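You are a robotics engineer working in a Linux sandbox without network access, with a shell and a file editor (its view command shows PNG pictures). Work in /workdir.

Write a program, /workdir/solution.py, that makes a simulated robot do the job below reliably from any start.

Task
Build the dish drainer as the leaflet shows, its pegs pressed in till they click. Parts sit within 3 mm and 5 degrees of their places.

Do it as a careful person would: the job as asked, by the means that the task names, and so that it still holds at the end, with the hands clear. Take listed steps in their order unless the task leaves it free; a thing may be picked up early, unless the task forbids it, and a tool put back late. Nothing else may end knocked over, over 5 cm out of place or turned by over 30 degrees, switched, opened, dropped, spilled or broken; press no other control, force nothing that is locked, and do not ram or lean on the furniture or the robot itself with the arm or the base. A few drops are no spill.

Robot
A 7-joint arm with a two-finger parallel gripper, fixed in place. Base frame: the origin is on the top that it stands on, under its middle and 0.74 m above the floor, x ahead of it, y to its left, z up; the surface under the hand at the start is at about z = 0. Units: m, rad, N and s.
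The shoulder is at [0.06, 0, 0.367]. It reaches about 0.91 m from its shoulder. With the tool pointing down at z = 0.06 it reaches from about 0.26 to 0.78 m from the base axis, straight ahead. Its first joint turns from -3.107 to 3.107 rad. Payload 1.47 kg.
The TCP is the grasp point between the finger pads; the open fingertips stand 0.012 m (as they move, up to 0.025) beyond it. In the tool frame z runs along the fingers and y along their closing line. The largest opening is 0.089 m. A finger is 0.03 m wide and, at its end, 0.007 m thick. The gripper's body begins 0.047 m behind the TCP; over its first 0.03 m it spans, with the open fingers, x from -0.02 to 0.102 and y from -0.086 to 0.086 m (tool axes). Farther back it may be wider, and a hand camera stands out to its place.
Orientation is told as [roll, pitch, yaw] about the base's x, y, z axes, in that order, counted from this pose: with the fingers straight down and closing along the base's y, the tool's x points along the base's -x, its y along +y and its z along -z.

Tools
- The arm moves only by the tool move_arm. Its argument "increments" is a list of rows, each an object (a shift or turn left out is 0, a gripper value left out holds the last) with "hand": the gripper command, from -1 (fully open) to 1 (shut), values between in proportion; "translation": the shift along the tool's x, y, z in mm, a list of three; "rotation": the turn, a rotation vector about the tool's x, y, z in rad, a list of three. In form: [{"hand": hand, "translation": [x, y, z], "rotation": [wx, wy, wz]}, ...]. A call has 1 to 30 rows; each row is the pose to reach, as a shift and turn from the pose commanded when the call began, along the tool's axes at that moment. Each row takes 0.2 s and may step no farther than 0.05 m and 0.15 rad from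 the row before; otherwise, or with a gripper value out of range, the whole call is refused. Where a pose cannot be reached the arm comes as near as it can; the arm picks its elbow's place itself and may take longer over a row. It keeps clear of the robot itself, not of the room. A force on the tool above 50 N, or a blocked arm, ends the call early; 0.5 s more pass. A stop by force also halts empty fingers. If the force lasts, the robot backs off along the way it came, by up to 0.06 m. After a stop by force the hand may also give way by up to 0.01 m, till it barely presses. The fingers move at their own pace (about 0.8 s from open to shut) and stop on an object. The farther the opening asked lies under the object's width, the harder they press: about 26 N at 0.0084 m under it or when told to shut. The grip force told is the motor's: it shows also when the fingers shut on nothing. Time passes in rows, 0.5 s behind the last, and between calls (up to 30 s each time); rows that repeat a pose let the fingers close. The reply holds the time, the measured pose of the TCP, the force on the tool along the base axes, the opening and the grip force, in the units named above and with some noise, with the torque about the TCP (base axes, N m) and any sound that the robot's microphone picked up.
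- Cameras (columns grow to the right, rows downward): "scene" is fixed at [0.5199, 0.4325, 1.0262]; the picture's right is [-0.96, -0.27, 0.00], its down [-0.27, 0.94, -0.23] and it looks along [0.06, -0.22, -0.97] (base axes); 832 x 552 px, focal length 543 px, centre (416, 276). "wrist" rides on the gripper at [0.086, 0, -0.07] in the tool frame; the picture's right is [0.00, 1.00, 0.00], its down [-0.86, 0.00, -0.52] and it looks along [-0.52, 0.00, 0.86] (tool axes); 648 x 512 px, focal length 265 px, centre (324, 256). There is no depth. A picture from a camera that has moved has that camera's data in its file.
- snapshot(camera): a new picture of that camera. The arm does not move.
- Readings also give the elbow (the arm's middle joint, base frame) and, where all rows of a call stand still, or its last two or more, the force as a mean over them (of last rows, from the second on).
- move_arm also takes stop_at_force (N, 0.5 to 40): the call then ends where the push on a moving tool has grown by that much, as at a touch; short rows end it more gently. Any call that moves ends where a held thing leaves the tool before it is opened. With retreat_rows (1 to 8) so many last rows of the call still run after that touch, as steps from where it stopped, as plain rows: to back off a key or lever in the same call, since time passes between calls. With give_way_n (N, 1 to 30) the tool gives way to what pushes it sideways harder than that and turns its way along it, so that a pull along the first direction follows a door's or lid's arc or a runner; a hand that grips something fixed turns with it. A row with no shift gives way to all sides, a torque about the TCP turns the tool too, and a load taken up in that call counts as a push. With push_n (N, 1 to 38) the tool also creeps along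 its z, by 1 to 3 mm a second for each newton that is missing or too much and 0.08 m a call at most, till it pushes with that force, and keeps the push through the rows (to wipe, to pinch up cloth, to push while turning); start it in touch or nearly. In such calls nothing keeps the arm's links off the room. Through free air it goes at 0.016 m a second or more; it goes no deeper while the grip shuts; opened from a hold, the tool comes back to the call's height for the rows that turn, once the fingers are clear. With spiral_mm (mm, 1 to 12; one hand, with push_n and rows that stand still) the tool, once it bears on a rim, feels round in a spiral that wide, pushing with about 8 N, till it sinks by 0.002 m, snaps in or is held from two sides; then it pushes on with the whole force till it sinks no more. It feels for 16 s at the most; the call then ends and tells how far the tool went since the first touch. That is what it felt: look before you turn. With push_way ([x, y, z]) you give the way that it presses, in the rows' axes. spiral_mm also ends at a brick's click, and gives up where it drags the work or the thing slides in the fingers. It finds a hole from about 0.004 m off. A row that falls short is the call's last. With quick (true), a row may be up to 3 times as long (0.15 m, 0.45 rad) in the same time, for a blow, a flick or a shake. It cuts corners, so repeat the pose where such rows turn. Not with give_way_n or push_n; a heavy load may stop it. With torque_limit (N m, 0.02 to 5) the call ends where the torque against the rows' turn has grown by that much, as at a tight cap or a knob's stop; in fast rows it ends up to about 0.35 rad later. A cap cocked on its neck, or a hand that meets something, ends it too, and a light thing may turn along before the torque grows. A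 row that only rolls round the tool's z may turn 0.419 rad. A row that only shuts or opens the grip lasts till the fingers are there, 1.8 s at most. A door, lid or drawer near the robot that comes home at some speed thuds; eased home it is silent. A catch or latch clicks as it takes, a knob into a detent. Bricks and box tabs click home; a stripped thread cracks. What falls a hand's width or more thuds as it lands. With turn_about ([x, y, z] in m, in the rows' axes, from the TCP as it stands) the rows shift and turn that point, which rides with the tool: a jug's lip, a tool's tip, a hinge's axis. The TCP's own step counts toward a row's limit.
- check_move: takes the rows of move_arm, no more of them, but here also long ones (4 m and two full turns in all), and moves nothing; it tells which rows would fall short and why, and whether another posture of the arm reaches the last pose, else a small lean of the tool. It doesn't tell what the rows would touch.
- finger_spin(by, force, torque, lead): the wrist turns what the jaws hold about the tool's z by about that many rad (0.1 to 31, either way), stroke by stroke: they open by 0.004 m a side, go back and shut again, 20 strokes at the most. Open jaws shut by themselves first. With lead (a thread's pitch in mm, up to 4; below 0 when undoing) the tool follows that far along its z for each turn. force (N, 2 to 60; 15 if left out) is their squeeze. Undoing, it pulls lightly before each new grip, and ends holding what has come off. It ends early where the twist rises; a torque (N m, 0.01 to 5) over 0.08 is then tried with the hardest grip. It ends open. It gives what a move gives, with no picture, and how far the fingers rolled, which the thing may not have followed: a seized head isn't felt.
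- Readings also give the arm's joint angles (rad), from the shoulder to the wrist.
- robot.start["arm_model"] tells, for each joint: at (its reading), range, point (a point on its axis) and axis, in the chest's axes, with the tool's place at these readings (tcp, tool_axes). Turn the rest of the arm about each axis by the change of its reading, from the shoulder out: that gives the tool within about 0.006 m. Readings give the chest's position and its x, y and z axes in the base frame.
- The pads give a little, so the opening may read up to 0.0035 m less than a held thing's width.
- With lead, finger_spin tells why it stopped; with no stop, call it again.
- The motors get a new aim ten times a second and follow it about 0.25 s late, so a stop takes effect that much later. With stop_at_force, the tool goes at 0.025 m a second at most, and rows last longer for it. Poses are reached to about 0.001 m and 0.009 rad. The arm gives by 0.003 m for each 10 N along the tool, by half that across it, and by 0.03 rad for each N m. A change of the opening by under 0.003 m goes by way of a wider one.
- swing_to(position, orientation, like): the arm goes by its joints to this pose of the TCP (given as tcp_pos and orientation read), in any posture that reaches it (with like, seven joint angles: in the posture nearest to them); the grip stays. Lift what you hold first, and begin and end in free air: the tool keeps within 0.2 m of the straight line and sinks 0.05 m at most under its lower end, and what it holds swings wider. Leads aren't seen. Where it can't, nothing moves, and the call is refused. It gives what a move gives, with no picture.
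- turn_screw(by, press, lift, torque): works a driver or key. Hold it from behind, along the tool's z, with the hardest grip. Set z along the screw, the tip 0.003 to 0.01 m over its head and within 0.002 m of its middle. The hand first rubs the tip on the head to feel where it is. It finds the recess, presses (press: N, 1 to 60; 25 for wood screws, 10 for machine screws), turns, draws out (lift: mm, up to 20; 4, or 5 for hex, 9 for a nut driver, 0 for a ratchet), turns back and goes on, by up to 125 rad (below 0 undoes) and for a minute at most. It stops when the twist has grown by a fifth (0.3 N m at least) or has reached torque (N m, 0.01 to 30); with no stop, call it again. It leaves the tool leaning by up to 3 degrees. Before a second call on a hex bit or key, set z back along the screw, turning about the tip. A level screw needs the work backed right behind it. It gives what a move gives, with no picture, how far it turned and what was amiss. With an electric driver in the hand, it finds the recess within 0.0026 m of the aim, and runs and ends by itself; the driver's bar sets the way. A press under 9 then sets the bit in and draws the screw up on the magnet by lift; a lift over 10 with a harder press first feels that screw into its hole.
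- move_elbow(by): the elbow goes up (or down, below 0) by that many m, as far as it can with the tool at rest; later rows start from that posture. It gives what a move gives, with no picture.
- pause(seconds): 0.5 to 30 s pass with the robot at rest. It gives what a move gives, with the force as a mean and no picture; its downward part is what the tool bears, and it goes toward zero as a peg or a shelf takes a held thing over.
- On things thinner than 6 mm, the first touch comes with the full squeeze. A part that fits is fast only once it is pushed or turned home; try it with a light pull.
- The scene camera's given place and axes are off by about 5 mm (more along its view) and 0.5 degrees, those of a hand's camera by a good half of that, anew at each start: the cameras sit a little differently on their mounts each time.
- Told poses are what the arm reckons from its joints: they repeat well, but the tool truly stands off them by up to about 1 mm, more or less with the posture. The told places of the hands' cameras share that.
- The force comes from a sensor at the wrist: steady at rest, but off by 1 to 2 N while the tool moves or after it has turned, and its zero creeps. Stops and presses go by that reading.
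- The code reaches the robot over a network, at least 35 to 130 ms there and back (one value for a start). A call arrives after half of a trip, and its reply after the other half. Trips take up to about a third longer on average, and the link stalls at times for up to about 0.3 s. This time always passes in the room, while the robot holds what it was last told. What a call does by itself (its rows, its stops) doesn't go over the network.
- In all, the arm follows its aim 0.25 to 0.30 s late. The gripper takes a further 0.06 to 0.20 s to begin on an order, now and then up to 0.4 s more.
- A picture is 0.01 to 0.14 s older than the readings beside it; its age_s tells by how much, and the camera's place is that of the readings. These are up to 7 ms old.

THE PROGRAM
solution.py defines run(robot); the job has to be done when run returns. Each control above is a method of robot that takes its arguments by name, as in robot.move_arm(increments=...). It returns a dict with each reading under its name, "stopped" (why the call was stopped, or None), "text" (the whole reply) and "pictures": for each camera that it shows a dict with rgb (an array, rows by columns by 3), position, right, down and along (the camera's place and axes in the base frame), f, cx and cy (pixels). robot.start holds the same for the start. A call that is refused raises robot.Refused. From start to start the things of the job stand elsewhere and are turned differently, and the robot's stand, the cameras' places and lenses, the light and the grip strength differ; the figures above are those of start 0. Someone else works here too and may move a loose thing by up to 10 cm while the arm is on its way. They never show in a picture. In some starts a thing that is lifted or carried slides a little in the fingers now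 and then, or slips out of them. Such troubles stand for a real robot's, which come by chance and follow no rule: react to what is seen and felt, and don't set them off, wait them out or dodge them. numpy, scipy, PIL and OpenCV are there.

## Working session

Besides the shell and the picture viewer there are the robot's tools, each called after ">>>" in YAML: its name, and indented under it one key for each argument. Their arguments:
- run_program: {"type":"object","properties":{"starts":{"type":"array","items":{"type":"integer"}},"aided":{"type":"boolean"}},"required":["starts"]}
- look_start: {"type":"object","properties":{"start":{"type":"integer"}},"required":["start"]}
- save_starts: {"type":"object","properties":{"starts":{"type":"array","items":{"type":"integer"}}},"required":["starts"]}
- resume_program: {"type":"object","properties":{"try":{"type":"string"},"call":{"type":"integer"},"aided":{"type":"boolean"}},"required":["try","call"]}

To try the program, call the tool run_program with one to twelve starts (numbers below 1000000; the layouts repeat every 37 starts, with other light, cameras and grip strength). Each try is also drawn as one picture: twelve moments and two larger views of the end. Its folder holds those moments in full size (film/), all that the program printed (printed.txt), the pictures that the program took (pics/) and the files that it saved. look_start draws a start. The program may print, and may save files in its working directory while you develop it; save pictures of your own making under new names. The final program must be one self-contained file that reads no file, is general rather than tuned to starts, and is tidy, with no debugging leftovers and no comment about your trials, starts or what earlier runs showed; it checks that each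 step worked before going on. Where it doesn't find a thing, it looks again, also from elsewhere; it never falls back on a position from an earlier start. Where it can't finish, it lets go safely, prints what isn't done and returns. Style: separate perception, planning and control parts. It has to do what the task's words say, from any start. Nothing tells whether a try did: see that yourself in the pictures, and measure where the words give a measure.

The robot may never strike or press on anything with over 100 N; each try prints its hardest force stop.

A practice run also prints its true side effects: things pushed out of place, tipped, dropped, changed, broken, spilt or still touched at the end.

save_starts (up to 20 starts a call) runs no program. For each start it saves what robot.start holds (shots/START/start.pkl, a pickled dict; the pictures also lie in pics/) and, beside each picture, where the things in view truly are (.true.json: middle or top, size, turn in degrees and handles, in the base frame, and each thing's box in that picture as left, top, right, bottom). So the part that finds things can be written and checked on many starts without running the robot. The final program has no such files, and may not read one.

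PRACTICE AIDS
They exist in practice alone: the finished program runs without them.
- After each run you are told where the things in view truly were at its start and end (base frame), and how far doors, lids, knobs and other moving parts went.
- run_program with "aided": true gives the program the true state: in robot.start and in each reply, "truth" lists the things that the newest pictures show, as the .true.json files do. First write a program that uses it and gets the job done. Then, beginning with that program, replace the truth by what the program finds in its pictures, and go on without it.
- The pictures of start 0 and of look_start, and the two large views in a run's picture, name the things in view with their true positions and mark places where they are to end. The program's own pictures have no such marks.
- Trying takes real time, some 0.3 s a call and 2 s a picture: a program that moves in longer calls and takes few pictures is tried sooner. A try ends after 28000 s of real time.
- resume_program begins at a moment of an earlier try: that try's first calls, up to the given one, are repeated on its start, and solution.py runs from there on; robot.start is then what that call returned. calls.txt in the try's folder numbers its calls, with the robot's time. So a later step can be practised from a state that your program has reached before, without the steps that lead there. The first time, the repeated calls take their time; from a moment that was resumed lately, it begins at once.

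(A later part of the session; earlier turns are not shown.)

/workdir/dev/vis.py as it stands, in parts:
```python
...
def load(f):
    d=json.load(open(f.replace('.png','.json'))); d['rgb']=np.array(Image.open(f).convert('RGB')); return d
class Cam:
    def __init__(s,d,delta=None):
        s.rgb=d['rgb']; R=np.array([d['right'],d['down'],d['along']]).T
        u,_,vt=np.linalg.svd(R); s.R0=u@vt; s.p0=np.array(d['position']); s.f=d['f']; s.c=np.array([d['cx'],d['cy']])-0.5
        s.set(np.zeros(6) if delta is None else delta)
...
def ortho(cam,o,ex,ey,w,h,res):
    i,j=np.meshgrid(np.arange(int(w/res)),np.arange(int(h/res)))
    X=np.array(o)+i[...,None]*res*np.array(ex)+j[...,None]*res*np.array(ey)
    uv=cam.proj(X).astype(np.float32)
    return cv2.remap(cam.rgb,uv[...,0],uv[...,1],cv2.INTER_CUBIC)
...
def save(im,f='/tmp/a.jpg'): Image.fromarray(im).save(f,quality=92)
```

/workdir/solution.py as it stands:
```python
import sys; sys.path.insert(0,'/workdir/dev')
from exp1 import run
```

```bash
cd /workdir; python3 - <<'E'
import pickle,numpy as np,cv2
from PIL import Image
S=pickle.load(open('runs/004_start0/shots.pkl','rb'))
T=pickle.load(open('runs/006_start0/shots.pkl','rb'))
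g=lambda S,i:S[i][2]['pictures'][S[i][1]]['rgb']
ims=[g(S,0),g(S,5),g(S,15),g(S,12),g(T,4),g(T,20)]
M=np.vstack([np.hstack(ims[:3]),np.hstack(ims[3:])])
Image.fromarray(M).save('/tmp/a.jpg',quality=92)
E
```

```text
(no output)
```

View /tmp/a.jpg

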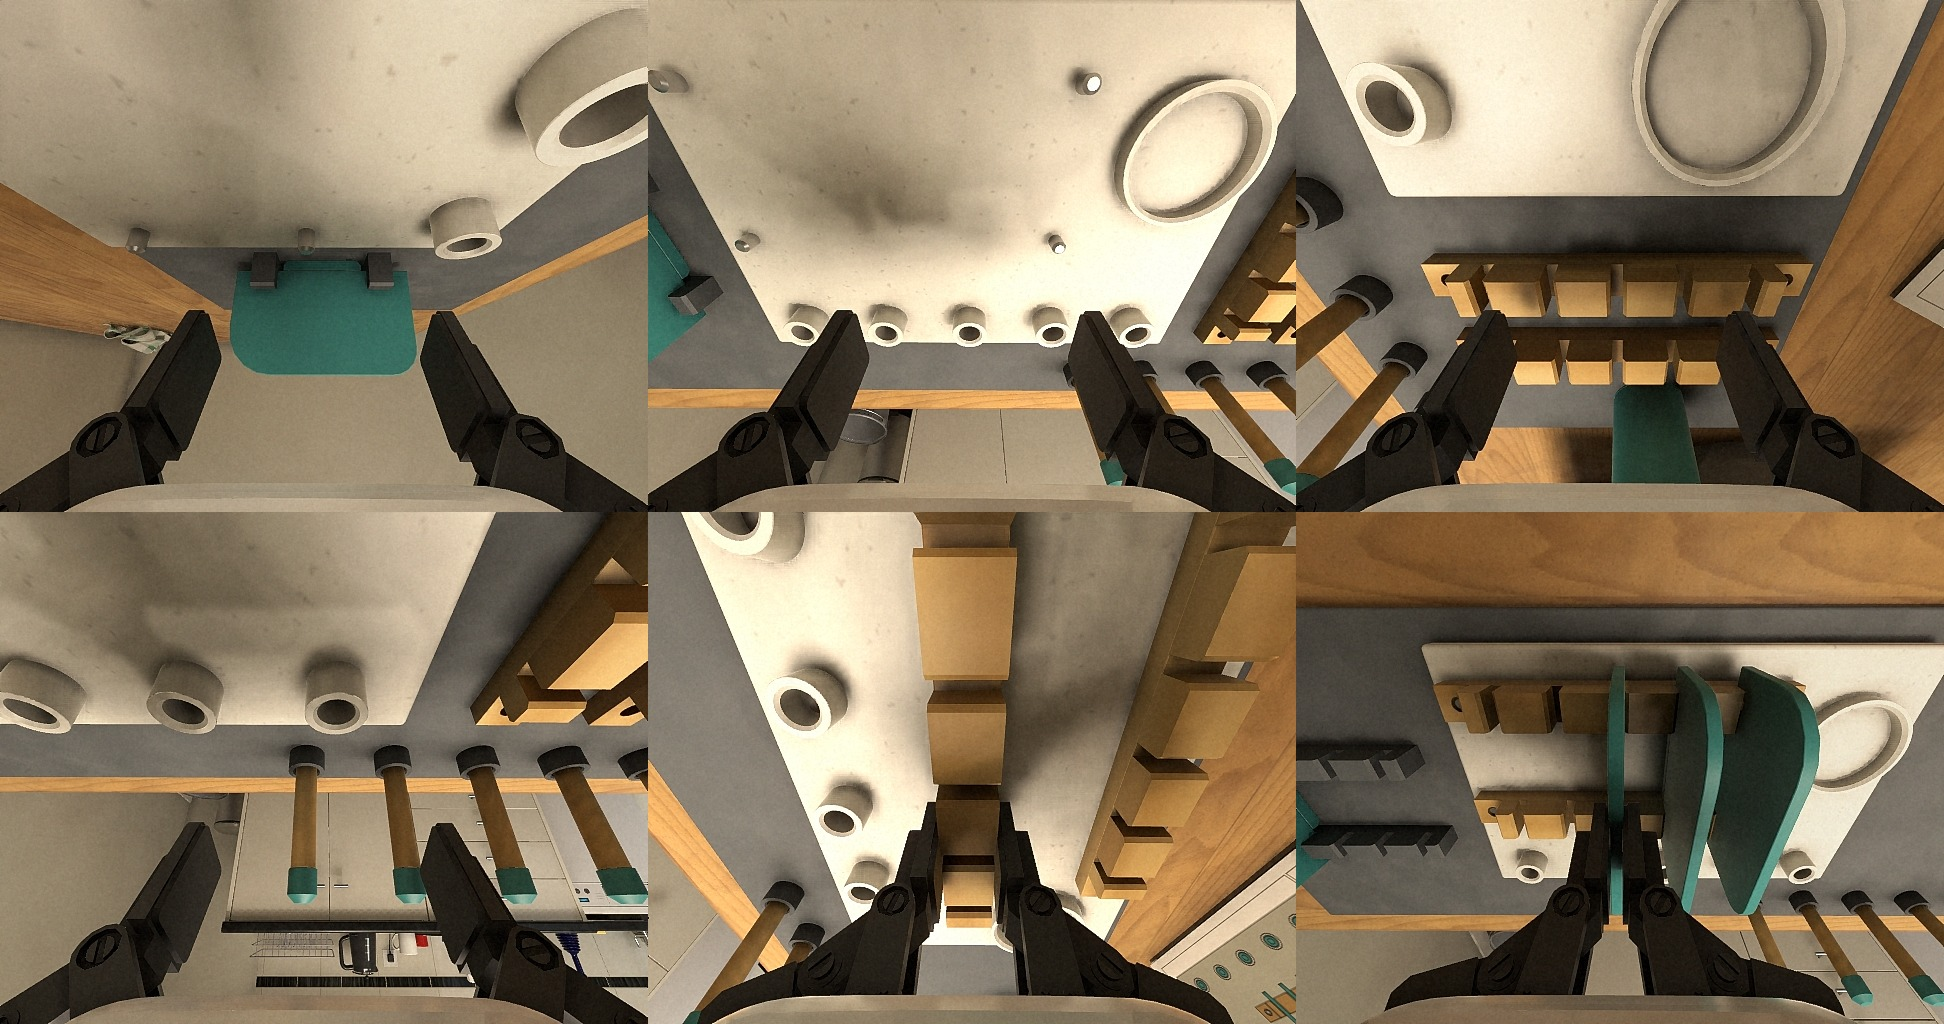

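```bash
mkdir -p /workdir/src && cd /workdir/src && cat > 00_head.py <<'E'
"""Builds the dish drainer: rails on their studs, fins in the slots, pot in its ring, pegs clicked home.

The file has five parts: geometry, the kit (shapes and seats of the parts), perception (fits
those shapes to pictures of the wrist camera), planning (grasps and paths) and control.
"""
import itertools
import math

import cv2
import numpy as np
from scipy.spatial.transform import Rotation

# ======================================================================================
# Geometry: poses are 4 x 4 matrices, lengths are in m
# ======================================================================================

MM = 0.001
DEG = math.pi / 180
X, Y, Z = np.eye(3)
FINGERS_DOWN = np.diag([-1.0, 1.0, -1.0])


def unit(v):
    return v / np.maximum(np.linalg.norm(v, axis=-1, keepdims=True), 1e-12)


def turn(rotvec):
    return Rotation.from_rotvec(rotvec).as_matrix()


def rotvec_of(rotation):
    return Rotation.from_matrix(rotation).as_rotvec()


def turn_between(a, b):
    """The smallest rotation that takes direction a to direction b."""
    axis = np.cross(a, b)
    return turn(unit(axis) * math.atan2(np.linalg.norm(axis), np.dot(a, b)))


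def angle_between(a, b):
    return math.atan2(np.linalg.norm(np.cross(a, b)), np.dot(a, b))


def frame(position=(0, 0, 0), rotation=np.eye(3)):
    pose = np.eye(4)
    pose[:3, :3], pose[:3, 3] = rotation, position
    return pose


def inverse(pose):
    return frame(-pose[:3, :3].T @ pose[:3, 3], pose[:3, :3].T)


def apply(pose, points):
    return np.asarray(points) @ pose[:3, :3].T + pose[:3, 3]


def shifted(pose, offset):
    return frame(pose[:3, 3] + offset, pose[:3, :3])


def turned(pose, rotation, pivot):
    return frame(pivot + rotation @ (pose[:3, 3] - pivot), rotation @ pose[:3, :3])


def box(x, y, z):
    """A box as its lower and upper corner, from three ranges in mm."""
    return np.sort(np.array([x, y, z], float), axis=1).T * MM


def box_distance(boxes, points):
    """Signed distance of each point from the nearest box."""
    out = np.maximum(boxes[:, None, 0] - points, points - boxes[:, None, 1])
    return (np.linalg.norm(np.maximum(out, 0), axis=2) + np.minimum(out.max(axis=2), 0)).min(axis=0)


def box_corners(boxes):
    return np.array([corner for low, high in boxes for corner in itertools.product(*zip(low, high))])


def box_skin(boxes, spacing):
    """Points on the surfaces of boxes."""
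    skins = []
    for low, high in boxes:
        counts = np.ceil((high - low) / spacing).astype(int)
        index = np.indices(counts + 1).reshape(3, -1).T
        index = index[((index == 0) | (index == counts)).any(axis=1)]
        skins.append(low + index / counts * (high - low))
    return np.concatenate(skins)


def boxes_block(boxes, eye, points, shrink):
    """Tells for each point whether a box, made smaller by shrink, stands between it and the eye."""
    span = points - eye
    span = np.where(np.abs(span) < 1e-9, 1e-9, span)
    low = (boxes[:, None, 0] + shrink - eye) / span
    high = (boxes[:, None, 1] - shrink - eye) / span
    enter, leave = np.minimum(low, high).max(axis=2), np.maximum(low, high).min(axis=2)
    return ((enter < leave) & (enter < 1) & (leave > 0)).any(axis=0)


E
cat > 10_kit.py <<'E'
# ======================================================================================
# The kit: shapes (given in mm, z up as assembled) and where each part belongs on the base
# ======================================================================================

EDGE_SPACING = 4.0


def edge_rows(points, along, face_a, face_b, radius=0.0):
    """Edge samples: place, direction, the normals of the two faces, radius of a round side."""
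    columns = [np.broadcast_to(c, points.shape) for c in (points * MM, along, face_a, face_b)]
    return np.column_stack(columns + [np.full(len(points), radius * MM)])


def line_edge(start, end, face_a, face_b, radius=0.0):
    start, end = np.array(start, float), np.array(end, float)
    count = round(np.linalg.norm(end - start) / EDGE_SPACING)
    share = (np.arange(count)[:, None] + 0.5) / max(count, 1)
    return edge_rows(start + share * (end - start), unit(end - start), face_a, face_b, radius)


def circle_edge(x, y, z, radius, face=Z, wall=1):
    """The rim of a round face; wall is 1 where the wall looks outward and -1 in a hole."""
    count = max(12, round(2 * math.pi * radius / EDGE_SPACING))
    angles = np.arange(count) * 2 * math.pi / count
    out = np.column_stack([np.cos(angles), np.sin(angles), np.zeros(count)])
    return edge_rows(np.array([x, y, z]) + radius * out, np.cross(Z, out), face, wall * out)


def round_sides(x, y, low, high, radius):
    """The two outlines of an upright cylinder, which move round it with the eye."""
    return np.vstack([line_edge((x, y, low), (x, y, high), 0 * Z, 0 * Z, r) for r in (radius, -radius)])


def prism_edges(outline, u, v, low, high):
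    """Edges of an anticlockwise outline in the plane (u, v), drawn out along u x v."""
    w = np.cross(u, v)
    corners = np.array(outline, float) @ np.array([u, v])
    ahead = np.roll(corners, -1, axis=0)
    walls = np.cross(unit(ahead - corners), w)
    rows = []
    for i, (start, end) in enumerate(zip(corners, ahead)):
        rows += [line_edge(start + h * w, end + h * w, side * w, walls[i]) for h, side in ((low, -1), (high, 1))]
        if np.cross(walls[i - 1], walls[i]) @ w > 0.5:
            rows.append(line_edge(start + low * w, start + high * w, walls[i - 1], walls[i]))
    return np.vstack(rows)


def arc(x, y, radius, first, last):
    steps = max(2, round(radius * abs(last - first) * DEG / EDGE_SPACING))
    return [(x + radius * math.cos(a), y + radius * math.sin(a)) for a in np.linspace(first, last, steps + 1) * DEG]


def round_boxes(x, y, low, high, radius):
    """Three crossed boxes that fill a cylinder."""
    return [box((x - a * radius, x + a * radius), (y - b * radius, y + b * radius), (low, high))
            for a, b in ((0.96, 0.3), (0.71, 0.71), (0.3, 0.96))]


class Shape:
    """What a thing looks like (edges, coloured spots) and what room it takes (boxes)."""

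    def __init__(self, name, boxes, edges=(), spots=(), symmetry=1, rests=()):
        self.name, self.symmetry = name, symmetry
        self.boxes = np.array(boxes)
        self.skin = box_skin(self.boxes, 5 * MM)
        self.middle = (self.skin.min(axis=0) + self.skin.max(axis=0)) / 2
        self.edges = np.vstack(edges) if len(edges) else None
        self.spots = np.array([spot[1:] for spot in spots], float).reshape(-1, 3) * MM
        self.colours = np.array([spot[0] for spot in spots], int)
        self.rests = [turn(rotvec) for rotvec in rests]


TEAL, WOOD, WHITE = range(3)
ROUND = 0
UPRIGHT = 0 * Z

BASE_THICKNESS = 15
SOCKETS = [(x, 74) for x in (116, 58, 0, -58, -116)]
SOCKET_HEIGHT = 16
RING = (-110, -40)
RAIL_ROWS = (-71, 9)
RAIL_MIDDLE = 40
STUD_OFFSET = 94
SLOTS = (-68, -34, 0, 34, 68)
SLOT_FLOOR = 12


def base_shape():
    outline = arc(149, 99, 3, 0, 90) + arc(-149, 99, 3, 90, 180) + arc(-149, -99, 3, 180, 270) + arc(149, -99, 3, 270, 360)
    edges = [prism_edges(outline, X, Y, -BASE_THICKNESS, 0), circle_edge(*RING, 10, 33.5), circle_edge(*RING, 10, 31.5, wall=-1)]
    boxes = [box((-152, 152), (-102, 102), (-BASE_THICKNESS, 0))]
    for x, y in SOCKETS:
        edges += [circle_edge(x, y, SOCKET_HEIGHT, 12), circle_edge(x, y, SOCKET_HEIGHT - 2, 7.3, wall=-1)]
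        boxes += round_boxes(x, y, 0, SOCKET_HEIGHT, 12)
    spots = [(WHITE, x, y, 0) for x in (-140, -70, 0, 70, 140) for y in (-90, -30, 30, 95)]
    return Shape("base", boxes, edges, spots, rests=[UPRIGHT])


def rail_shape():
    outline = [(-104, 0), (104, 0), (104, 12), (83.5, 12), (83.5, 28)]
    for x in SLOTS[::-1]:
        outline += [(x + 5.4, 28), (x + 3.4, 26), (x + 3.4, 12), (x - 3.4, 12), (x - 3.4, 26), (x - 5.4, 28)]
    outline += [(-83.5, 28), (-83.5, 12), (-104, 12)]
    edges = [prism_edges(outline, X, Z, -11, 11)] + [circle_edge(x, 0, 12, 4.2, wall=-1) for x in (-94, 94)]
    walls = [-83.5] + [x + side for x in SLOTS for side in (-3.4, 3.4)] + [83.5]
    boxes = [box((-104, 104), (-11, 11), (0, 12))] + [box(walls[i:i + 2], (-11, 11), (10, 28)) for i in range(0, 12, 2)]
    spots = [(WOOD, x, 0, 21) for x in (-78, -51, -17, 17, 51, 78)] + [(WOOD, x, 0, 6) for x in (-100, -34, 34, 100)]
    return Shape("rail", boxes, edges, spots, 2, [UPRIGHT, X * 90 * DEG, X * 180 * DEG])


def fin_shape():
    outline = [(-62, 0), (-28.2, 0), (-28.2, -6), (-26.2, -8), (26.2, -8), (28.2, -6), (28.2, 0), (62, 0)]
    outline += arc(46, 54, 16, 0, 90) + arc(-32, 40, 30, 90, 180)
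    boxes = [box((-3, 3), (-62, 62), (0, 42)), box((-3, 3), (-54, 61, ), (0, 60)),
             box((-3, 3), (-36, 48), (0, 70)), box((-3, 3), (-28, 28), (-8, 2))]
    spots = [(TEAL, 0, y, z) for y in (-45, -15, 15, 48) for z in (25, 42, 59)]
    return Shape("fin", boxes, [prism_edges(outline, Y, Z, -3, 3)], spots, 1, [UPRIGHT, Y * 90 * DEG, -Y * 90 * DEG])


def pot_shape():
    edges = [circle_edge(0, 0, 95, 29), circle_edge(0, 0, 95, 26.5, wall=-1), circle_edge(0, 0, 0, 29, face=-Z),
             round_sides(0, 0, 0, 95, 29)]
    spots = [(TEAL, x, y, z) for x, y in ((18, 0), (0, 18), (-18, 0), (0, -18)) for z in (18, 48, 78)]
    return Shape("pot", round_boxes(0, 0, 0, 95, 29), edges, spots, ROUND, [UPRIGHT, X * 90 * DEG])


def peg_shape():
    edges = [round_sides(0, 0, 2, 75, 7), round_sides(0, 0, 75, 88, 8), circle_edge(0, 0, 88, 8),
             circle_edge(0, 0, 75, 8, face=-Z), circle_edge(0, 0, 2, 7, face=-Z)]
    spots = [(TEAL, 0, 0, z) for z in (81, 84, 87)] + [(WOOD, 0, 0, z) for z in (25, 40, 55)]
    boxes = round_boxes(0, 0, 0, 75, 7) + round_boxes(0, 0, 75, 90, 8)
    return Shape("peg", boxes, edges, spots, ROUND, [UPRIGHT, X * 90 * DEG])


BASE, RAIL, FIN, POT, PEG = base_shape(), rail_shape(), fin_shape(), pot_shape(), peg_shape()


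class Body:
    """A shape at a pose in the robot's base frame."""

    def __init__(self, shape, pose):
        self.shape, self.pose = shape, pose

    @property
    def middle(self):
        return apply(self.pose, self.shape.middle)

    def skin(self):
        return apply(self.pose, self.shape.skin)

    def distance(self, points):
        return box_distance(self.shape.boxes, apply(inverse(self.pose), points))

    def hides(self, eye, points, shrink):
        back = inverse(self.pose)
        return boxes_block(self.shape.boxes, apply(back, eye), apply(back, points), shrink)


E
cat > 15_hand.py <<'E'
FULL_OPENING = 0.0888


def fingertip_reach(opening):
    """How far the fingertips stand beyond the TCP; they swing forward as they close."""
    return math.sqrt(0.055 ** 2 - (opening / 2 - 0.009) ** 2) - 0.030


def finger_boxes(opening):
    """Pads, fingers and links in the tool frame."""
    half, tip = opening / 2 / MM, fingertip_reach(opening) / MM
    boxes = []
    for side in (-1, 1):
        boxes += [box((-16, 16), (side * half, side * (half + 7.5)), (tip - 11, tip)),
                  box((-16, 16), (side * half, side * (half + 12.5)), (tip - 45, tip - 10)),
                  box((-14, 14), (side * (half + 2), side * (half + 22)), (tip - 58, tip - 40)),
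                  box((-9, 9), (side * (half + 2), side * (half + 36)), (-47, tip - 54)),
                  box((-9, 9), (side * half, side * (54 + 0.72 * half)), (-60, -37))]
    return boxes


HOUSING = [box((-23, 23), (-55, 55), (-65, -47)), box((-38, 38), (-55, 55), (-160, -62)),
           box((-56, -30), (-19, 19), (-126, -87)), box((76, 112), (-16, 16), (-104, -64)),
           box((30, 105), (-14, 14), (-150, -90))]


E
cat > 20_vision.py <<'E'
# ======================================================================================
# Perception
# ======================================================================================

DIRECTIONS = 8


class View:
    """One picture of the wrist camera, with the maps that the searches and fits read."""

    def __init__(self, picture, tool, opening, mount):
        axes = np.column_stack([picture[key] for key in ("right", "down", "along")])
        self.told = frame(picture["position"], Rotation.from_matrix(axes).as_matrix())
        self.tool, self.mount = tool, mount
        self.f = float(picture["f"])
        self.centre = np.array([picture["cx"], picture["cy"]], float) - 0.5
        self.rgb = cv2.GaussianBlur(np.asarray(picture["rgb"], np.float32), (0, 0), 0.7)
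        self.size = np.array(self.rgb.shape[1::-1])
        self.tensor = self._edge_tensor()
        self.free = self._beside_hand(opening)
        self._colours = self._nearness = None

    @property
    def pose(self):
        return self.told @ self.mount.error

    def project(self, points):
        """Pixels of points in the base frame, and the same points in the camera's frame."""
        local = apply(inverse(self.pose), points)
        return self.pixels(local), local

    def pixels(self, local):
        return local[..., :2] * (self.f / np.maximum(local[..., 2:], 0.005)) + self.centre

    def cells(self, pixels):
        """Flat indices of pixels into the maps; those outside land on the border, which isn't free."""
        u = np.clip(pixels[..., 0] + 0.5, 0, self.size[0] - 1).astype(np.int32)
        v = np.clip(pixels[..., 1] + 0.5, 0, self.size[1] - 1).astype(np.int32)
        return v * self.size[0] + u

    def _edge_tensor(self):
        dx = cv2.Scharr(self.rgb, cv2.CV_32F, 1, 0) / 32
        dy = cv2.Scharr(self.rgb, cv2.CV_32F, 0, 1) / 32
        level = cv2.GaussianBlur(self.rgb.mean(axis=2), (0, 0), 4) + 25
        return np.dstack([(dx * dx - dy * dy).mean(axis=2), 2 * (dx * dy).mean(axis=2), level])

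    def _beside_hand(self, opening):
        free = np.zeros(self.rgb.shape[:2], np.uint8)
        free[3:-3, 3:-3] = 1
        for part in finger_boxes(opening) + HOUSING[:2]:
            pixels, _ = self.project(apply(self.tool, box_corners([part])))
            cv2.fillConvexPoly(free, cv2.convexHull(np.clip(pixels, -4000, 4000).astype(np.int32)), 0)
        return cv2.erode(free, np.ones((5, 5), np.uint8)).ravel().astype(bool)

    def edges_across(self, pixels, normals, reach, keep=3):
        """The strongest edges within reach along each normal: offsets in pixels, and weights."""
        steps = np.arange(-reach - 1, reach + 1.1, 0.5)
        where = (pixels[:, None] + steps[:, None] * normals[:, None]).astype(np.float32)
        tensor = cv2.remap(self.tensor, where[..., 0], where[..., 1], cv2.INTER_CUBIC)
        nx, ny = normals[:, :1], normals[:, 1:]
        slope = np.sqrt(np.maximum(tensor[..., 0] * (nx * nx - ny * ny) + tensor[..., 1] * 2 * nx * ny, 0))
        before, here, after = slope[:, :-2], slope[:, 1:-1], slope[:, 2:]
        peak = (here > before) & (here >= after) & self.free[self.cells(where[:, 1:-1])]
        weight = np.where(peak, edge_weight(here / tensor[:, 1:-1, 2]), 0)
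        offset = steps[1:-1] + 0.25 * (after - before) / np.maximum(2 * here - before - after, 1e-6)
        best = np.argsort(-weight, axis=1)[:, :keep]
        weight = np.take_along_axis(weight, best, 1)
        return np.where(weight > 0, np.take_along_axis(offset, best, 1), 0), weight


def edge_weight(contrast):
    """From 0 for grain and texture to 1 for a clear edge."""
    return contrast ** 3 / (contrast ** 3 + 0.03 ** 3)


class Mount:
    """How the wrist camera truly sits, relative to its told place."""

    def __init__(self):
        self.error = np.eye(4)


def outline_samples(shape, eyes, rows=slice(None)):
    """Edge points of a shape as seen from eyes (in its own frame), and whether they face them."""
    edges = shape.edges[rows]
    points, along, face_a, face_b, radius = edges[:, 0:3], edges[:, 3:6], edges[:, 6:9], edges[:, 9:12], edges[:, 12:]
    sight = eyes[..., None, :] - points
    facing = ((sight * face_a).sum(axis=-1) >= 0) | ((sight * face_b).sum(axis=-1) >= 0)
    if radius.any():
        points = points + radius * unit(np.cross(along, sight))
    return np.broadcast_to(points, sight.shape), along, facing


class Trace:
    """The edges of a body that show in a view, paired with the picture's edges near them."""

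    def __init__(self, body, view, others, reach):
        self.body, self.view = body, view
        eye = view.pose[:3, 3]
        points, along, facing = outline_samples(body.shape, apply(inverse(body.pose), eye))
        world = apply(body.pose, points)
        pixels, local = view.project(world)
        step = view.project(apply(body.pose, points + along * MM))[0] - pixels
        length = np.linalg.norm(step, axis=1)
        shows = facing & view.free[view.cells(pixels)] & (local[:, 2] > 0.02) & (length * local[:, 2] > 0.25 * MM * view.f)
        index = np.flatnonzero(shows)
        for blocker, shrink in [(body, 0.8 * MM)] + [(other, -0.5 * MM) for other in others]:
            index = index[~blocker.hides(eye, world[index], shrink)]
        self.index, self.points, self.pixels = index, points[index], pixels[index]
        self.normals = unit(step[index]) @ np.array([[0.0, 1.0], [-1.0, 0.0]])
        self.share = np.minimum(length[index] * EDGE_SPACING / 5, 1)
        self.offsets, self.weights = np.zeros((2, 0, 1))
        if len(index):
            self.offsets, self.weights = view.edges_across(self.pixels, self.normals, reach)

    def support(self, blur=0.9):
        """How much of the outline lies on edges of the picture, and how much of it shows."""
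        on_edge = (self.weights * np.exp(-0.5 * (self.offsets / blur) ** 2)).max(axis=1)
        return on_edge @ self.share, self.share.sum()

    def equations(self, blur):
        """Misses in pixels, their weights and their slopes by a shift and turn of body and camera."""
        view, camera = self.view, self.view.pose
        world = apply(self.body.pose, self.points)
        pixels, local = view.project(world)
        misses = ((pixels - self.pixels) * self.normals).sum(axis=1)[:, None] - self.offsets
        belief = self.weights * np.exp(-0.5 * (misses / blur) ** 2)
        belief /= belief.sum(axis=1, keepdims=True) + 0.25
        weight = belief.sum(axis=1)
        miss = (belief * misses).sum(axis=1) / np.maximum(weight, 1e-12)
        depth = local[:, 2:]
        slope = np.hstack([self.normals, -(self.normals * local[:, :2] / depth).sum(axis=1, keepdims=True)]) * view.f / depth
        push = slope @ camera[:3, :3].T
        by_body = np.hstack([push, np.cross(world - self.body.middle, push)])
        return miss, weight * self.share, by_body, -np.hstack([slope, np.cross(local, slope)])


def freedom(shift, swing, axes=np.eye(3)):
    """How far a body may be from its guess: spreads in mm along and in degrees about the axes."""
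    basis = np.zeros((6, 6))
    basis[:3, :3] = axes * np.multiply(shift, MM)
    basis[3:, 3:] = axes * np.multiply(swing, DEG)
    return basis


def fit(body, views, others, leeway, reach=6, mount=None):
    """Moves the body (and the camera's mount, if given) till its edges lie on those of the views."""
    basis = np.zeros((12, 12))
    basis[:6, :6] = leeway
    if mount:
        basis[6:, 6:] = freedom(3, 0.35)
    guess, pivot, state = body.pose, body.middle, np.zeros(12)
    seat = mount.error if mount else None
    blurs = [0.8, 0.8]
    while blurs[0] < reach / 2.5:
        blurs.insert(0, blurs[0] * 1.7)
    for blur in blurs:
        traces = [Trace(body, view, others, math.ceil(2.5 * blur)) for view in views]
        for _ in range(4):
            normal, right = np.eye(12), -state
            for trace in traces:
                miss, weight, by_body, by_camera = trace.equations(blur)
                slopes = np.hstack([by_body, by_camera]) @ basis
                weighted = slopes.T * (weight / (1 + blur ** 2))
                normal, right = normal + weighted @ slopes, right - weighted @ miss
            state = state + np.linalg.solve(normal, right)
            change = basis @ state
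            body.pose = shifted(turned(guess, turn(change[3:6]), pivot), change[:3])
            if mount:
                mount.error = seat @ frame(change[6:9], turn(change[9:]))


def edge_support(body, views, others):
    """The share of the body's visible outline that lies on edges of the pictures."""
    found, shown = np.sum([Trace(body, view, others, 3).support() for view in views], axis=0)
    return found / (shown + 5)


E
cat > /workdir/dev/build.py <<'E'
import glob,sys
def source(): return ''.join(open(f).read() for f in sorted(glob.glob('/workdir/src/*.py'))).rstrip()+'\n'
if __name__=='__main__':
    s=source(); open('/workdir/dev/sol.py','w').write(s)
    if len(sys.argv)>1:
        open('/workdir/solution.py','w').write(s if sys.argv[1]=='final' else s+'\n\n'+open('/workdir/dev/'+sys.argv[1]).read())
E
cat > /workdir/dev/dv.py <<'E'
import sys,pickle,glob,time,json,os
sys.path.insert(0,'/workdir/dev')
import build; open('/workdir/dev/sol.py','w').write(build.source())
import sol
from sol import *
from PIL import Image
np.set_printoptions(precision=4,suppress=True,linewidth=170)
_s=pickle.load(open('/workdir/shots/0/start.pkl','rb'))
def campose(p): return frame(p['position'],Rotation.from_matrix(np.column_stack([p[k] for k in ('right','down','along')])).as_matrix())
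CAM=inverse(frame(_s['tcp_pos'],Rotation.from_euler('xyz',_s['orientation']).as_matrix()@FINGERS_DOWN))@campose(_s['pictures']['wrist'])
def mkview(p,mount,w=0.0888):
    v=View(p,campose(p)@inverse(CAM),w,mount); v.raw=p['rgb']; return v
def draw(view,bodies,others=None,k=2,mask=False,crop=None):
    im=cv2.resize(view.raw if hasattr(view,'raw') else view.rgb.astype(np.uint8),None,fx=k,fy=k,interpolation=cv2.INTER_CUBIC)
    if mask:
        m=cv2.resize(view.free.reshape(view.rgb.shape[:2]).astype(np.uint8),None,fx=k,fy=k,interpolation=0); im[m==0]=im[m==0]*0.7+[0,0,70]
    for b in bodies:
        if b.shape.edges is None: continue
        t=Trace(b,view,[o for o in (bodies if others is None else others) if o is not b],3)
        ok=(t.weights*np.exp(-0.5*(t.offsets/0.9)**2)).max(axis=1) if len(t.index) else []
        for p,o in zip(t.pixels,ok):
            q=((p+0.5)*k-0.5)*16; cv2.circle(im,(int(q[0]),int(q[1])),20,(0,255,0) if o>0.5 else (255,0,0),-1,cv2.LINE_AA,4)
    if crop: im=im[crop[1]*k:crop[3]*k,crop[0]*k:crop[2]*k]
    return im
def sheet(ims,cols=2,f='/tmp/a.jpg'):
    h=max(i.shape[0] for i in ims); w=max(i.shape[1] for i in ims)
    M=np.zeros((h*((len(ims)+cols-1)//cols),w*cols,3),np.uint8)
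    for n,i in enumerate(ims): M[n//cols*h:n//cols*h+i.shape[0],n%cols*w:n%cols*w+i.shape[1]]=i
    Image.fromarray(M).save(f,quality=90)
def show(T): return '%s %s'%(np.round(T[:3,3]*1000,2),np.round(rotvec_of(T[:3,:3])/DEG,2))
def nominal(by):
    B=[Body(BASE,frame((0.53,by,0.023)))]
    B+=[Body(RAIL,frame((x,by,0.008),turn(Z*90*DEG))) for x in (0.33,0.272)]
    B+=[Body(FIN,frame((0.734+0.034*k,by+0.015,0.017))) for k in range(5)]
    B+=[Body(POT,frame((0.198,by-0.025,0.008)))]
    B+=[Body(PEG,frame((0.43-0.058*k,by+0.152,0.008))) for k in range(5)]
    return B
E
cd /workdir/dev; cat > /tmp/t1.py <<'E'
from dv import *
S=pickle.load(open('/workdir/runs/004_start0/shots.pkl','rb'))
m=Mount(); V=[mkview(s[2]['pictures']['wrist'],m) for s in S[:24]]
print(show(CAM))
B=nominal(0.13)
t=time.time(); fit(B[0],[V[i] for i in (2,3,4,5,9,13,19,20,21,22,23)],B[1:],freedom((10,10,.1),(0,0,3)),8,m); print(time.time()-t)
print(show(B[0].pose),show(m.error))
for b in B[1:]:
    o=[x for x in B if x is not b]
    fit(b,V,o,freedom(3,2),4); print(b.shape.name,show(b.pose),round(edge_support(b,V,o),2))
pickle.dump((m.error,[b.pose for b in B]),open('/tmp/fit0.pkl','wb'))
sheet([draw(V[i],B,k=2,mask=True)[:,:] for i in (5,15)],2)
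E
PYTHONPATH=. python3 /tmp/t1.py
```

```text
Traceback (most recent call last):
  File "/tmp/t1.py", line 1, in <module>
    from dv import *
  File "/workdir/dev/dv.py", line 4, in <module>
    import sol
  File "/workdir/dev/sol.py", line 9, in <module>
    import cv2
ModuleNotFoundError: No module named 'cv2'
```

View /tmp/a.jpg

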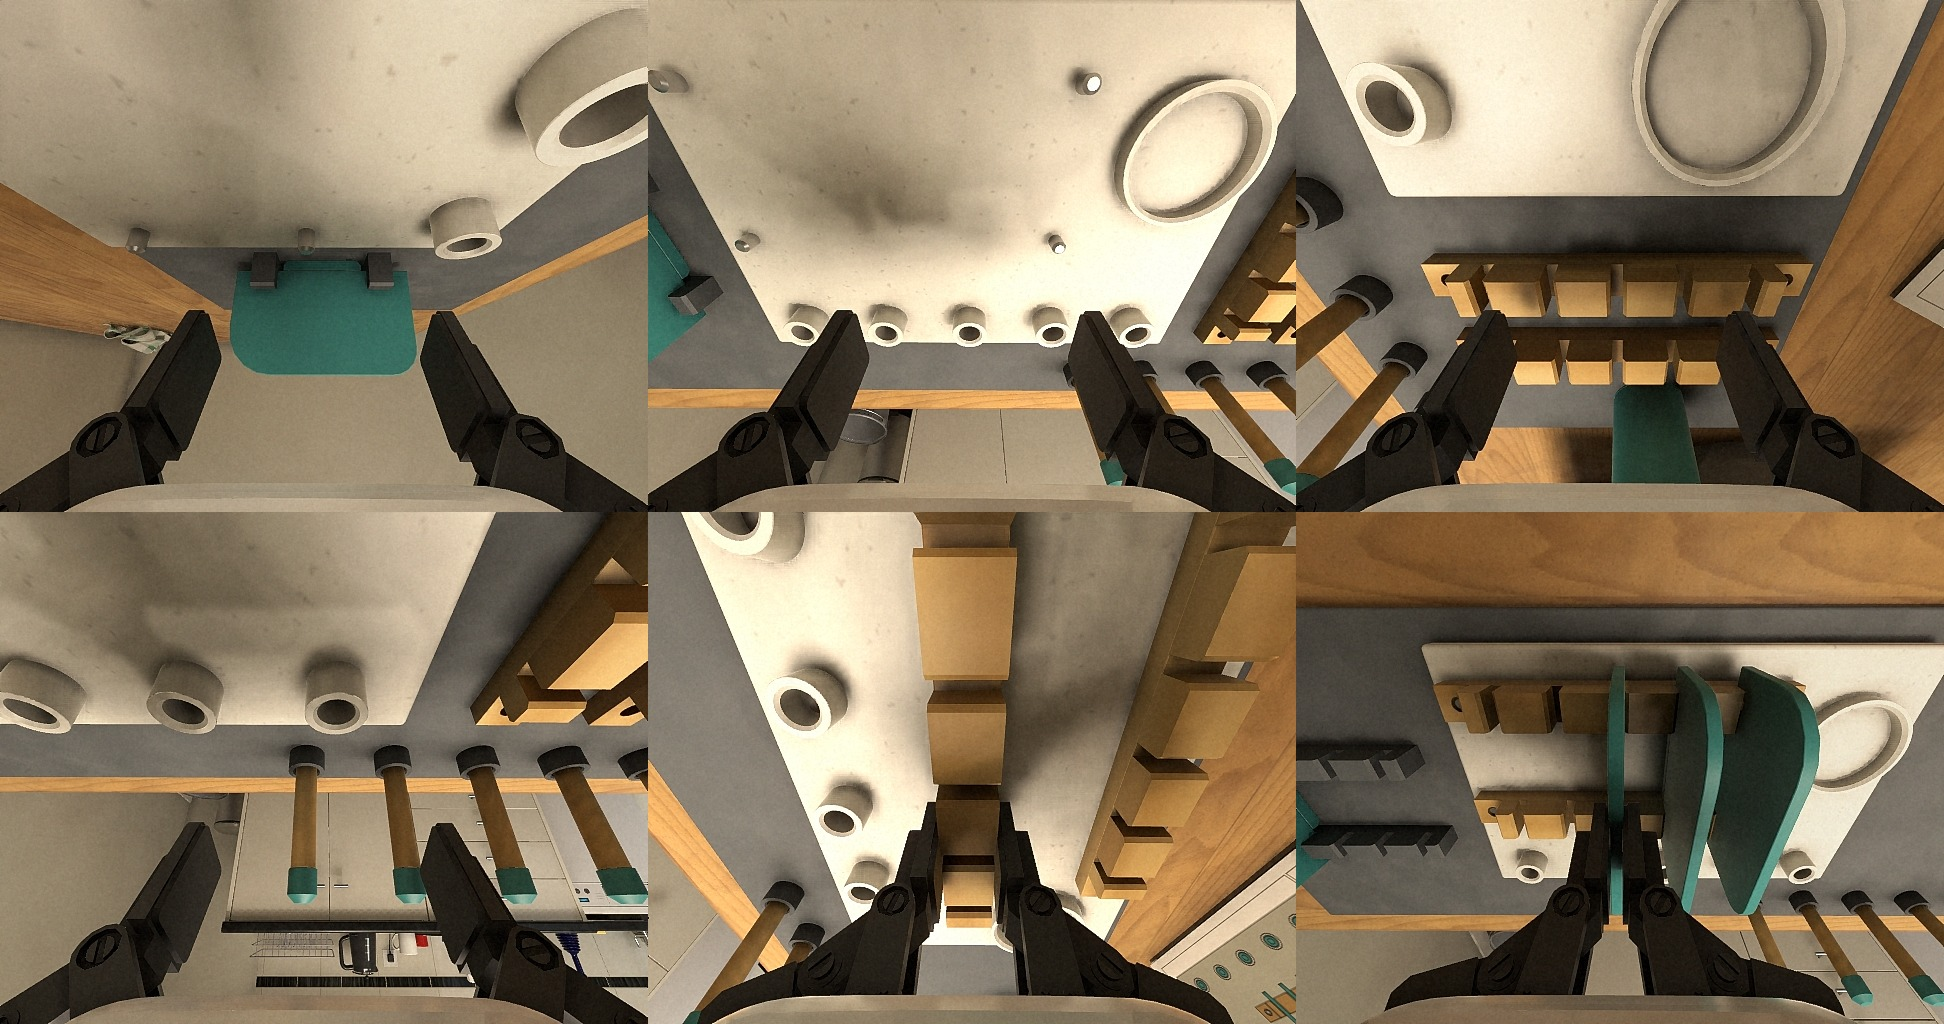

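```bash
echo $PYTHONPATH; cat > /workdir/dev/py <<'E'
#!/bin/bash
PYTHONPATH=/workdir/dev:$PYTHONPATH OMP_NUM_THREADS=1 OPENBLAS_NUM_THREADS=1 exec python3 "$@"
E
chmod +x /workdir/dev/py; /workdir/dev/py /tmp/t1.py
```

```text
[ 86.6  -0.1 -69.6] [-24.33 -24.39  87.52]
0.319716215133667
[529.72 130.17  23.  ] [0.   0.   0.06] [ 1.47 -1.43 -0.24] [-0.01 -0.07 -0.12]
rail [329.37 130.02   9.49] [ 0.42  0.54 90.02] 0.72
rail [271.55 129.97   9.46] [ 0.12  0.2  89.95] 0.71
fin [734.76 145.28  17.87] [-0.33 -1.1   0.07] 0.7
fin [768.03 145.17  17.71] [-0.15 -0.2   0.04] 0.83
fin [802.19 145.09  17.47] [-0.25 -0.13 -0.03] 0.81
fin [836.36 145.1   17.41] [-0.37 -0.04 -0.07] 0.87
fin [870.67 145.19  17.39] [-0.31 -0.23 -0.2 ] 0.84
pot [197.49 104.91   9.48] [-0.09  0.06 -1.29] 0.73
peg [430.1  281.57   9.4 ] [-0.49 -0.23 -0.18] 0.72
peg [372.02 281.37   9.33] [-0.63 -0.19 -0.03] 0.68
peg [313.85 281.98   8.99] [-0.81 -0.32 -0.01] 0.69
peg [257.18 280.93   9.25] [-0.95 -1.33  0.  ] 0.64
peg [199.71 280.29   9.52] [-1.19 -0.74 -0.03] 0.64/workdir/dev/sol.py:350: RuntimeWarning: invalid value encountered in divide
  weight = np.where(peak, edge_weight(here / tensor[:, 1:-1, 2]), 0)
```

View /tmp/a.jpg

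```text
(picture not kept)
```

```bash
cd /workdir/src; sed -i 's|tensor = cv2.remap(self.tensor, where\[..., 0\], where\[..., 1\], cv2.INTER_CUBIC)|tensor = cv2.remap(self.tensor, where[..., 0], where[..., 1], cv2.INTER_CUBIC, borderMode=cv2.BORDER_REPLICATE)|' 20_vision.py
cat >> /workdir/dev/dv.py <<'E'
def dimfit(make,p0,poses,views,others,blurs=(3,2,1.3,0.8,0.8),sig=3,boxes=None):
    """make(p)->edges array; fits p (mm) with bodies fixed at poses"""
    p=np.array(p0,float)
    def body(p,T):
        s=Shape.__new__(Shape); s.edges=make(p); s.boxes=boxes if boxes is not None else np.array([box((900,901),(0,1),(0,1))]); s.middle=np.zeros(3); return Body(s,T)
    for blur in blurs:
        N=np.eye(len(p))/sig**2; r=-(p-p0)/sig**2; sup=np.zeros(2)
        for T in poses:
            b=body(p,T); oth=[o for o in others if np.abs(o.pose-T).max()>1e-9]
            bs=[body(p+1e-4*e,T) for e in np.eye(len(p))]
            for v in views:
                t=Trace(b,v,oth,math.ceil(2.5*blur))
                if not len(t.index): continue
                miss,w,_,_=t.equations(blur); sup+=t.support()
                eye=apply(inverse(T),v.pose[:3,3])
                J=np.array([((v.project(apply(T,outline_samples(x.shape,eye)[0][t.index]))[0]-t.pixels)*t.normals).sum(1)/1e-4 for x in bs]).T
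                N+=(J.T*w)@J; r-=(J.T*w)@miss
        p=p+np.linalg.solve(N,r)
    return np.round(p,2),round(sup[0]/sup[1],2)
def jointmount(B,V,m,n=4):
    for blur in (2,1.3,0.8,0.8)[:n]:
        N=np.eye(6)*1e3; r=np.zeros(6)
        for b in B:
            for v in V:
                t=Trace(b,v,[o for o in B if o is not b],math.ceil(2.5*blur))
                miss,w,_,J=t.equations(blur); N+=(J.T*w)@J; r-=(J.T*w)@miss
        d=np.linalg.solve(N,r); m.error=m.error@frame(d[:3],turn(d[3:]))
E
cat > /tmp/t2.py <<'E'
from dv import *
S=pickle.load(open('/workdir/runs/004_start0/shots.pkl','rb'))
m=Mount(); V=[mkview(s[2]['pictures']['wrist'],m) for s in S[:24]]
B=nominal(0.13)
m.error=pickle.load(open('/tmp/fit0.pkl','rb'))[0]
jointmount(B[1:],V,m); print(show(m.error))
for b in B[1:]:
    o=[x for x in B if x is not b]; T=b.pose
    fit(b,V,o,freedom(3,0.01),3); print(b.shape.name,np.round((b.pose-T)[:3,3]*1000,2),round(edge_support(b,V,o),2),end='; '); b.pose=T
print()
P=[B[0].pose]; bx=np.array([box((-150,150),(-100,100),(-15,-3))]+[b for x,y in SOCKETS for b in round_boxes(x,y,0,14,11)])
print('outline',dimfit(lambda p:np.vstack([line_edge((p[0]+a*p[2],p[1]+b*p[3],p[4]),(p[0]+c*p[2],p[1]+d*p[3],p[4]),Z,n) for a,b,c,d,n in ((-.95,1,.95,1,Y),(-.95,-1,.95,-1,-Y),(1,-.95,1,.95,X),(-1,-.95,-1,.95,-X))]),[0,0,152.1,102.1,0],P,V,B,boxes=bx))
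print('socket out',dimfit(lambda p:np.vstack([circle_edge(p[0]+k*p[4],p[1],p[2],p[3]) for k in range(-2,3)]),[0,74,17,12,58],P,V,B))
print('socket bore',dimfit(lambda p:np.vstack([circle_edge(p[0]+k*p[4],p[1],p[2],p[3],wall=-1) for k in range(-2,3)]),[0,74,15,7.3,58],P,V,B,blurs=(1.5,1,.8,.8)))
print('socket cham',dimfit(lambda p:np.vstack([circle_edge(p[0]+k*p[4],p[1],p[2],p[3],wall=-1) for k in range(-2,3)]),[0,74,17,9.2,58],P,V,B,blurs=(.8,.8,.8)))
for r,z in ((33.5,11),(29.8,9),(31.5,11),(33.5,0),(29.8,0)):
  print('ring',r,z,dimfit(lambda p:circle_edge(*p),[-110,-40,z,r],P,V,B,blurs=(1.3,1,.8,.8,.8)))
for r,z in ((2.2,12),(3.5,10),(3.5,13)):
  print('stud',dimfit(lambda p:np.vstack([circle_edge(p[0]+a*p[4],p[1]+b*p[5],p[2],p[3]) for a in (-1,1) for b in (-1,1)]),[40,-31,z,r,94,40],P,V,B,blurs=(2,1.5,1,.8,.8)))
print('stud side',dimfit(lambda p:np.vstack([round_sides(p[0]+a*p[3],p[1]+b*p[4],0,8,p[2]) for a in (-1,1) for b in (-1,1)]),[40,-31,3.5,94,40],P,V,B,blurs=(2,1.5,1,.8,.8)))
def rail(p):
    L,W,F,H,T,s,c,fl=p
    o=[(-L,0),(L,0),(L,F),(T,F),(T,H)]
    for x in SLOTS[::-1]: o+=[(x+s+c,H),(x+s,H-c),(x+s,fl),(x-s,fl),(x-s,H-c),(x-s-c,H)]
    return prism_edges(o+[(-T,H),(-T,F),(-L,F)],X,Z,-W,W)
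print('rail L W F H T s c fl',dimfit(rail,[104.1,11.05,12,28,83.5,3.4,1.9,12],[b.pose for b in B[1:3]],V,B,boxes=RAIL.boxes,blurs=(2,1.3,.8,.8,.8)))
print('hole',dimfit(lambda p:np.vstack([circle_edge(s*p[0],0,p[1],p[2],wall=-1) for s in (-1,1)]),[94,12,3.8],[b.pose for b in B[1:3]],V,B,boxes=RAIL.boxes))
def fin(p):
    W,H,r1,r2,t,tw=p
    o=[(-W,0),(-tw,0),(-tw,-6),(2-tw,-8),(tw-2,-8),(tw,-6),(tw,0),(W,0)]+[(W-r1+r1*math.cos(a),H-r1+r1*math.sin(a)) for a in np.linspace(0,90,7)*DEG]+[(r2-W+r2*math.cos(a),H-r2+r2*math.sin(a)) for a in np.linspace(90,180,11)*DEG]
    return prism_edges(o,Y,Z,-t,t)
print('fin W H r1 r2 t tw',dimfit(fin,[62.1,70,16,30,3.03,28.2],[b.pose for b in B[3:8]],V,B,boxes=FIN.boxes))
print('pot H r ri rs',dimfit(lambda p:np.vstack([circle_edge(0,0,p[0],p[1]),circle_edge(0,0,p[0],p[2],wall=-1),round_sides(0,0,0,92,p[3])]),[95,29,26.5,29],[B[8].pose],V,B))
print('peg r rc z0 z1',dimfit(lambda p:np.vstack([round_sides(0,0,20,72,p[0]),round_sides(0,0,77,87,p[1]),circle_edge(0,0,p[2],p[1],face=-Z),circle_edge(0,0,p[3],p[1]),circle_edge(0,0,p[4],p[5])]),[7,8,75,88,92,4],[b.pose for b in B[9:]],V,B,boxes=PEG.boxes))
print('pegring',dimfit(lambda p:np.vstack([circle_edge(0,0,p[0],p[1])]),[15,12],[b.pose for b in B[9:]],V,B,boxes=PEG.boxes))
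print([t for t in S[2][2]['truth'] if 'base' in t['name'] or 'pot' in t['name']])
pickle.dump(m.error,open('/tmp/m0.pkl','wb'))
E
/workdir/dev/py /tmp/t2.py
```

```text
[ 1.63 -2.19  1.25] [-0.01 -0.16 -0.15]
rail [-0.06  0.15  0.13] 0.75; rail [-0.15  0.11  0.  ] 0.79; fin [-0.08  0.39 -0.28] 0.69; fin [-0.09  0.21 -0.72] 0.83; fin [ 0.11  0.25 -0.96] 0.8; fin [ 0.25  0.35 -0.91] 0.85; fin [ 0.24  0.42 -0.86] 0.82; pot [-0.72  0.13 -0.1 ] 0.76; peg [-0.07  0.16  0.06] 0.75; peg [-0.07  0.24 -0.07] 0.73; peg [-0.14  0.37 -0.04] 0.75; peg [ 0.02  0.14 -0.04] 0.73; peg [ 0.22 -0.13  0.22] 0.73; 
outline (array([ -0.27,   0.13, 151.47, 101.73,  -1.3 ]), np.float64(0.89))
socket out (array([-0.23, 74.29, 15.97, 11.87, 57.96]), np.float64(0.62))
socket bore (array([-0.19, 74.23, 14.68,  7.28, 57.98]), np.float64(0.9))
socket cham (array([-0.18, 74.31, 16.29,  8.73, 57.98]), np.float64(0.68))
ring 33.5 11 (array([-110.07,  -39.8 ,   10.09,   33.89]), np.float64(0.68))
ring 29.8 9 (array([-110.06,  -39.83,    7.99,   29.57]), np.float64(0.81))
ring 31.5 11 (array([-110.01,  -39.8 ,   10.31,   31.49]), np.float64(0.64))
ring 33.5 0 (array([-109.72,  -39.79,    0.31,   33.65]), np.float64(0.51))
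ring 29.8 0 (array([-110.11,  -39.89,    0.24,   29.51]), np.float64(0.62))
stud (array([ 40.13, -31.56,  11.13,   2.47,  92.49,  39.97]), np.float64(0.53))
stud (array([ 39.9 , -31.42,  10.45,   3.13,  92.67,  39.96]), np.float64(0.62))
stud (array([ 40.12, -31.49,  11.37,   2.88,  92.53,  39.86]), np.float64(0.55))
stud side (array([ 39.84, -31.8 ,   3.91,  91.95,  40.  ]), np.float64(0.79))
rail L W F H T s c fl (array([103.84,  10.97,  12.02,  28.17,  82.69,   3.2 ,   1.8 ,  12.09]), np.float64(0.81))
hole (array([92.02, 12.05,  4.38]), np.float64(0.91))Traceback (most recent call last):
  File "/tmp/t2.py", line 32, in <module>
    print('fin W H r1 r2 t tw',dimfit(fin,[62.1,70,16,30,3.03,28.2],[b.pose for b in B[3:8]],V,B,boxes=FIN.boxes))
                               ~~~~~~^^^^^^^^^^^^^^^^^^^^^^^^^^^^^^^^^^^^^^^^^^^^^^^^^^^^^^^^^^^^^^^^^^^^^^^^^^^^
  File "/workdir/dev/dv.py", line 53, in dimfit
    J=np.array([((v.project(apply(T,outline_samples(x.shape,eye)[0][t.index]))[0]-t.pixels)*t.normals).sum(1)/1e-4 for x in bs]).T
                                    ~~~~~~~~~~~~~~~~~~~~~~~~~~~~~~~^^^^^^^^^
IndexError: index 200 is out of bounds for axis 0 with size 200
```

```bash
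cd /workdir; sed -i 's/\[62.1,70,16,30,3.03,28.2\]/[62.1,69.1,16,30,3.03,28.3]/; s/\[7,8,75,88,92,4\]/[7,8,75,88,92,4.1]/' /tmp/t2.py; sed -i '/^print(.\(outline\|socket\|stud\|rail L\|hole\)/d; /^for r,z/d; /^  print(.\(ring\|stud\)/d' /tmp/t2.py; cat >> /tmp/t2.py <<'E'
from vis import ortho
class C:
    def __init__(s,v): s.v=v; s.rgb=v.raw
    def proj(s,X): return s.v.project(X)[0]
im=ortho(C(V[0]),(0.731,0.145+0.07,0.095),(0,-1,0),(0,0,-1),0.14,0.095,0.00015)
for i in range(15): cv2.line(im,(int(i*0.01/0.00015),0),(int(i*0.01/0.00015),700),(255,0,0),1)
for i in range(10): cv2.line(im,(0,int((0.008+i*0.01)/0.00015)),(1000,int((0.008+i*0.01)/0.00015)),(255,0,0),1)
sheet([im,draw(V[1],B,k=3,crop=(170,180,480,390))])
E
/workdir/dev/py /tmp/t2.py | tail -n +3
```

```text
fin W H r1 r2 t tw (array([61.79, 69.33, 16.42, 30.32,  2.87, 28.32]), np.float64(0.81))
pot H r ri rs (array([95.08, 29.01, 25.87, 29.27]), np.float64(0.86))
peg r rc z0 z1 (array([ 6.86,  7.78, 75.1 , 87.89, 92.03,  3.92]), np.float64(0.88))
pegring (array([13.92, 11.74]), np.float64(0.61))
[{'name': 'cutlery pot', 'centre': [0.198, 0.105, 0.056], 'size': [0.058, 0.058, 0.095], 'yaw': -180.0, 'tilt': 0, 'foot_top_z': [0.008, 0.103]}, {'name': 'drainer base', 'centre': [0.53, 0.13, 0.024], 'size': [0.304, 0.204, 0.031], 'yaw': -180.0, 'tilt': 0, 'foot_top_z': [0.008, 0.039]}]
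```

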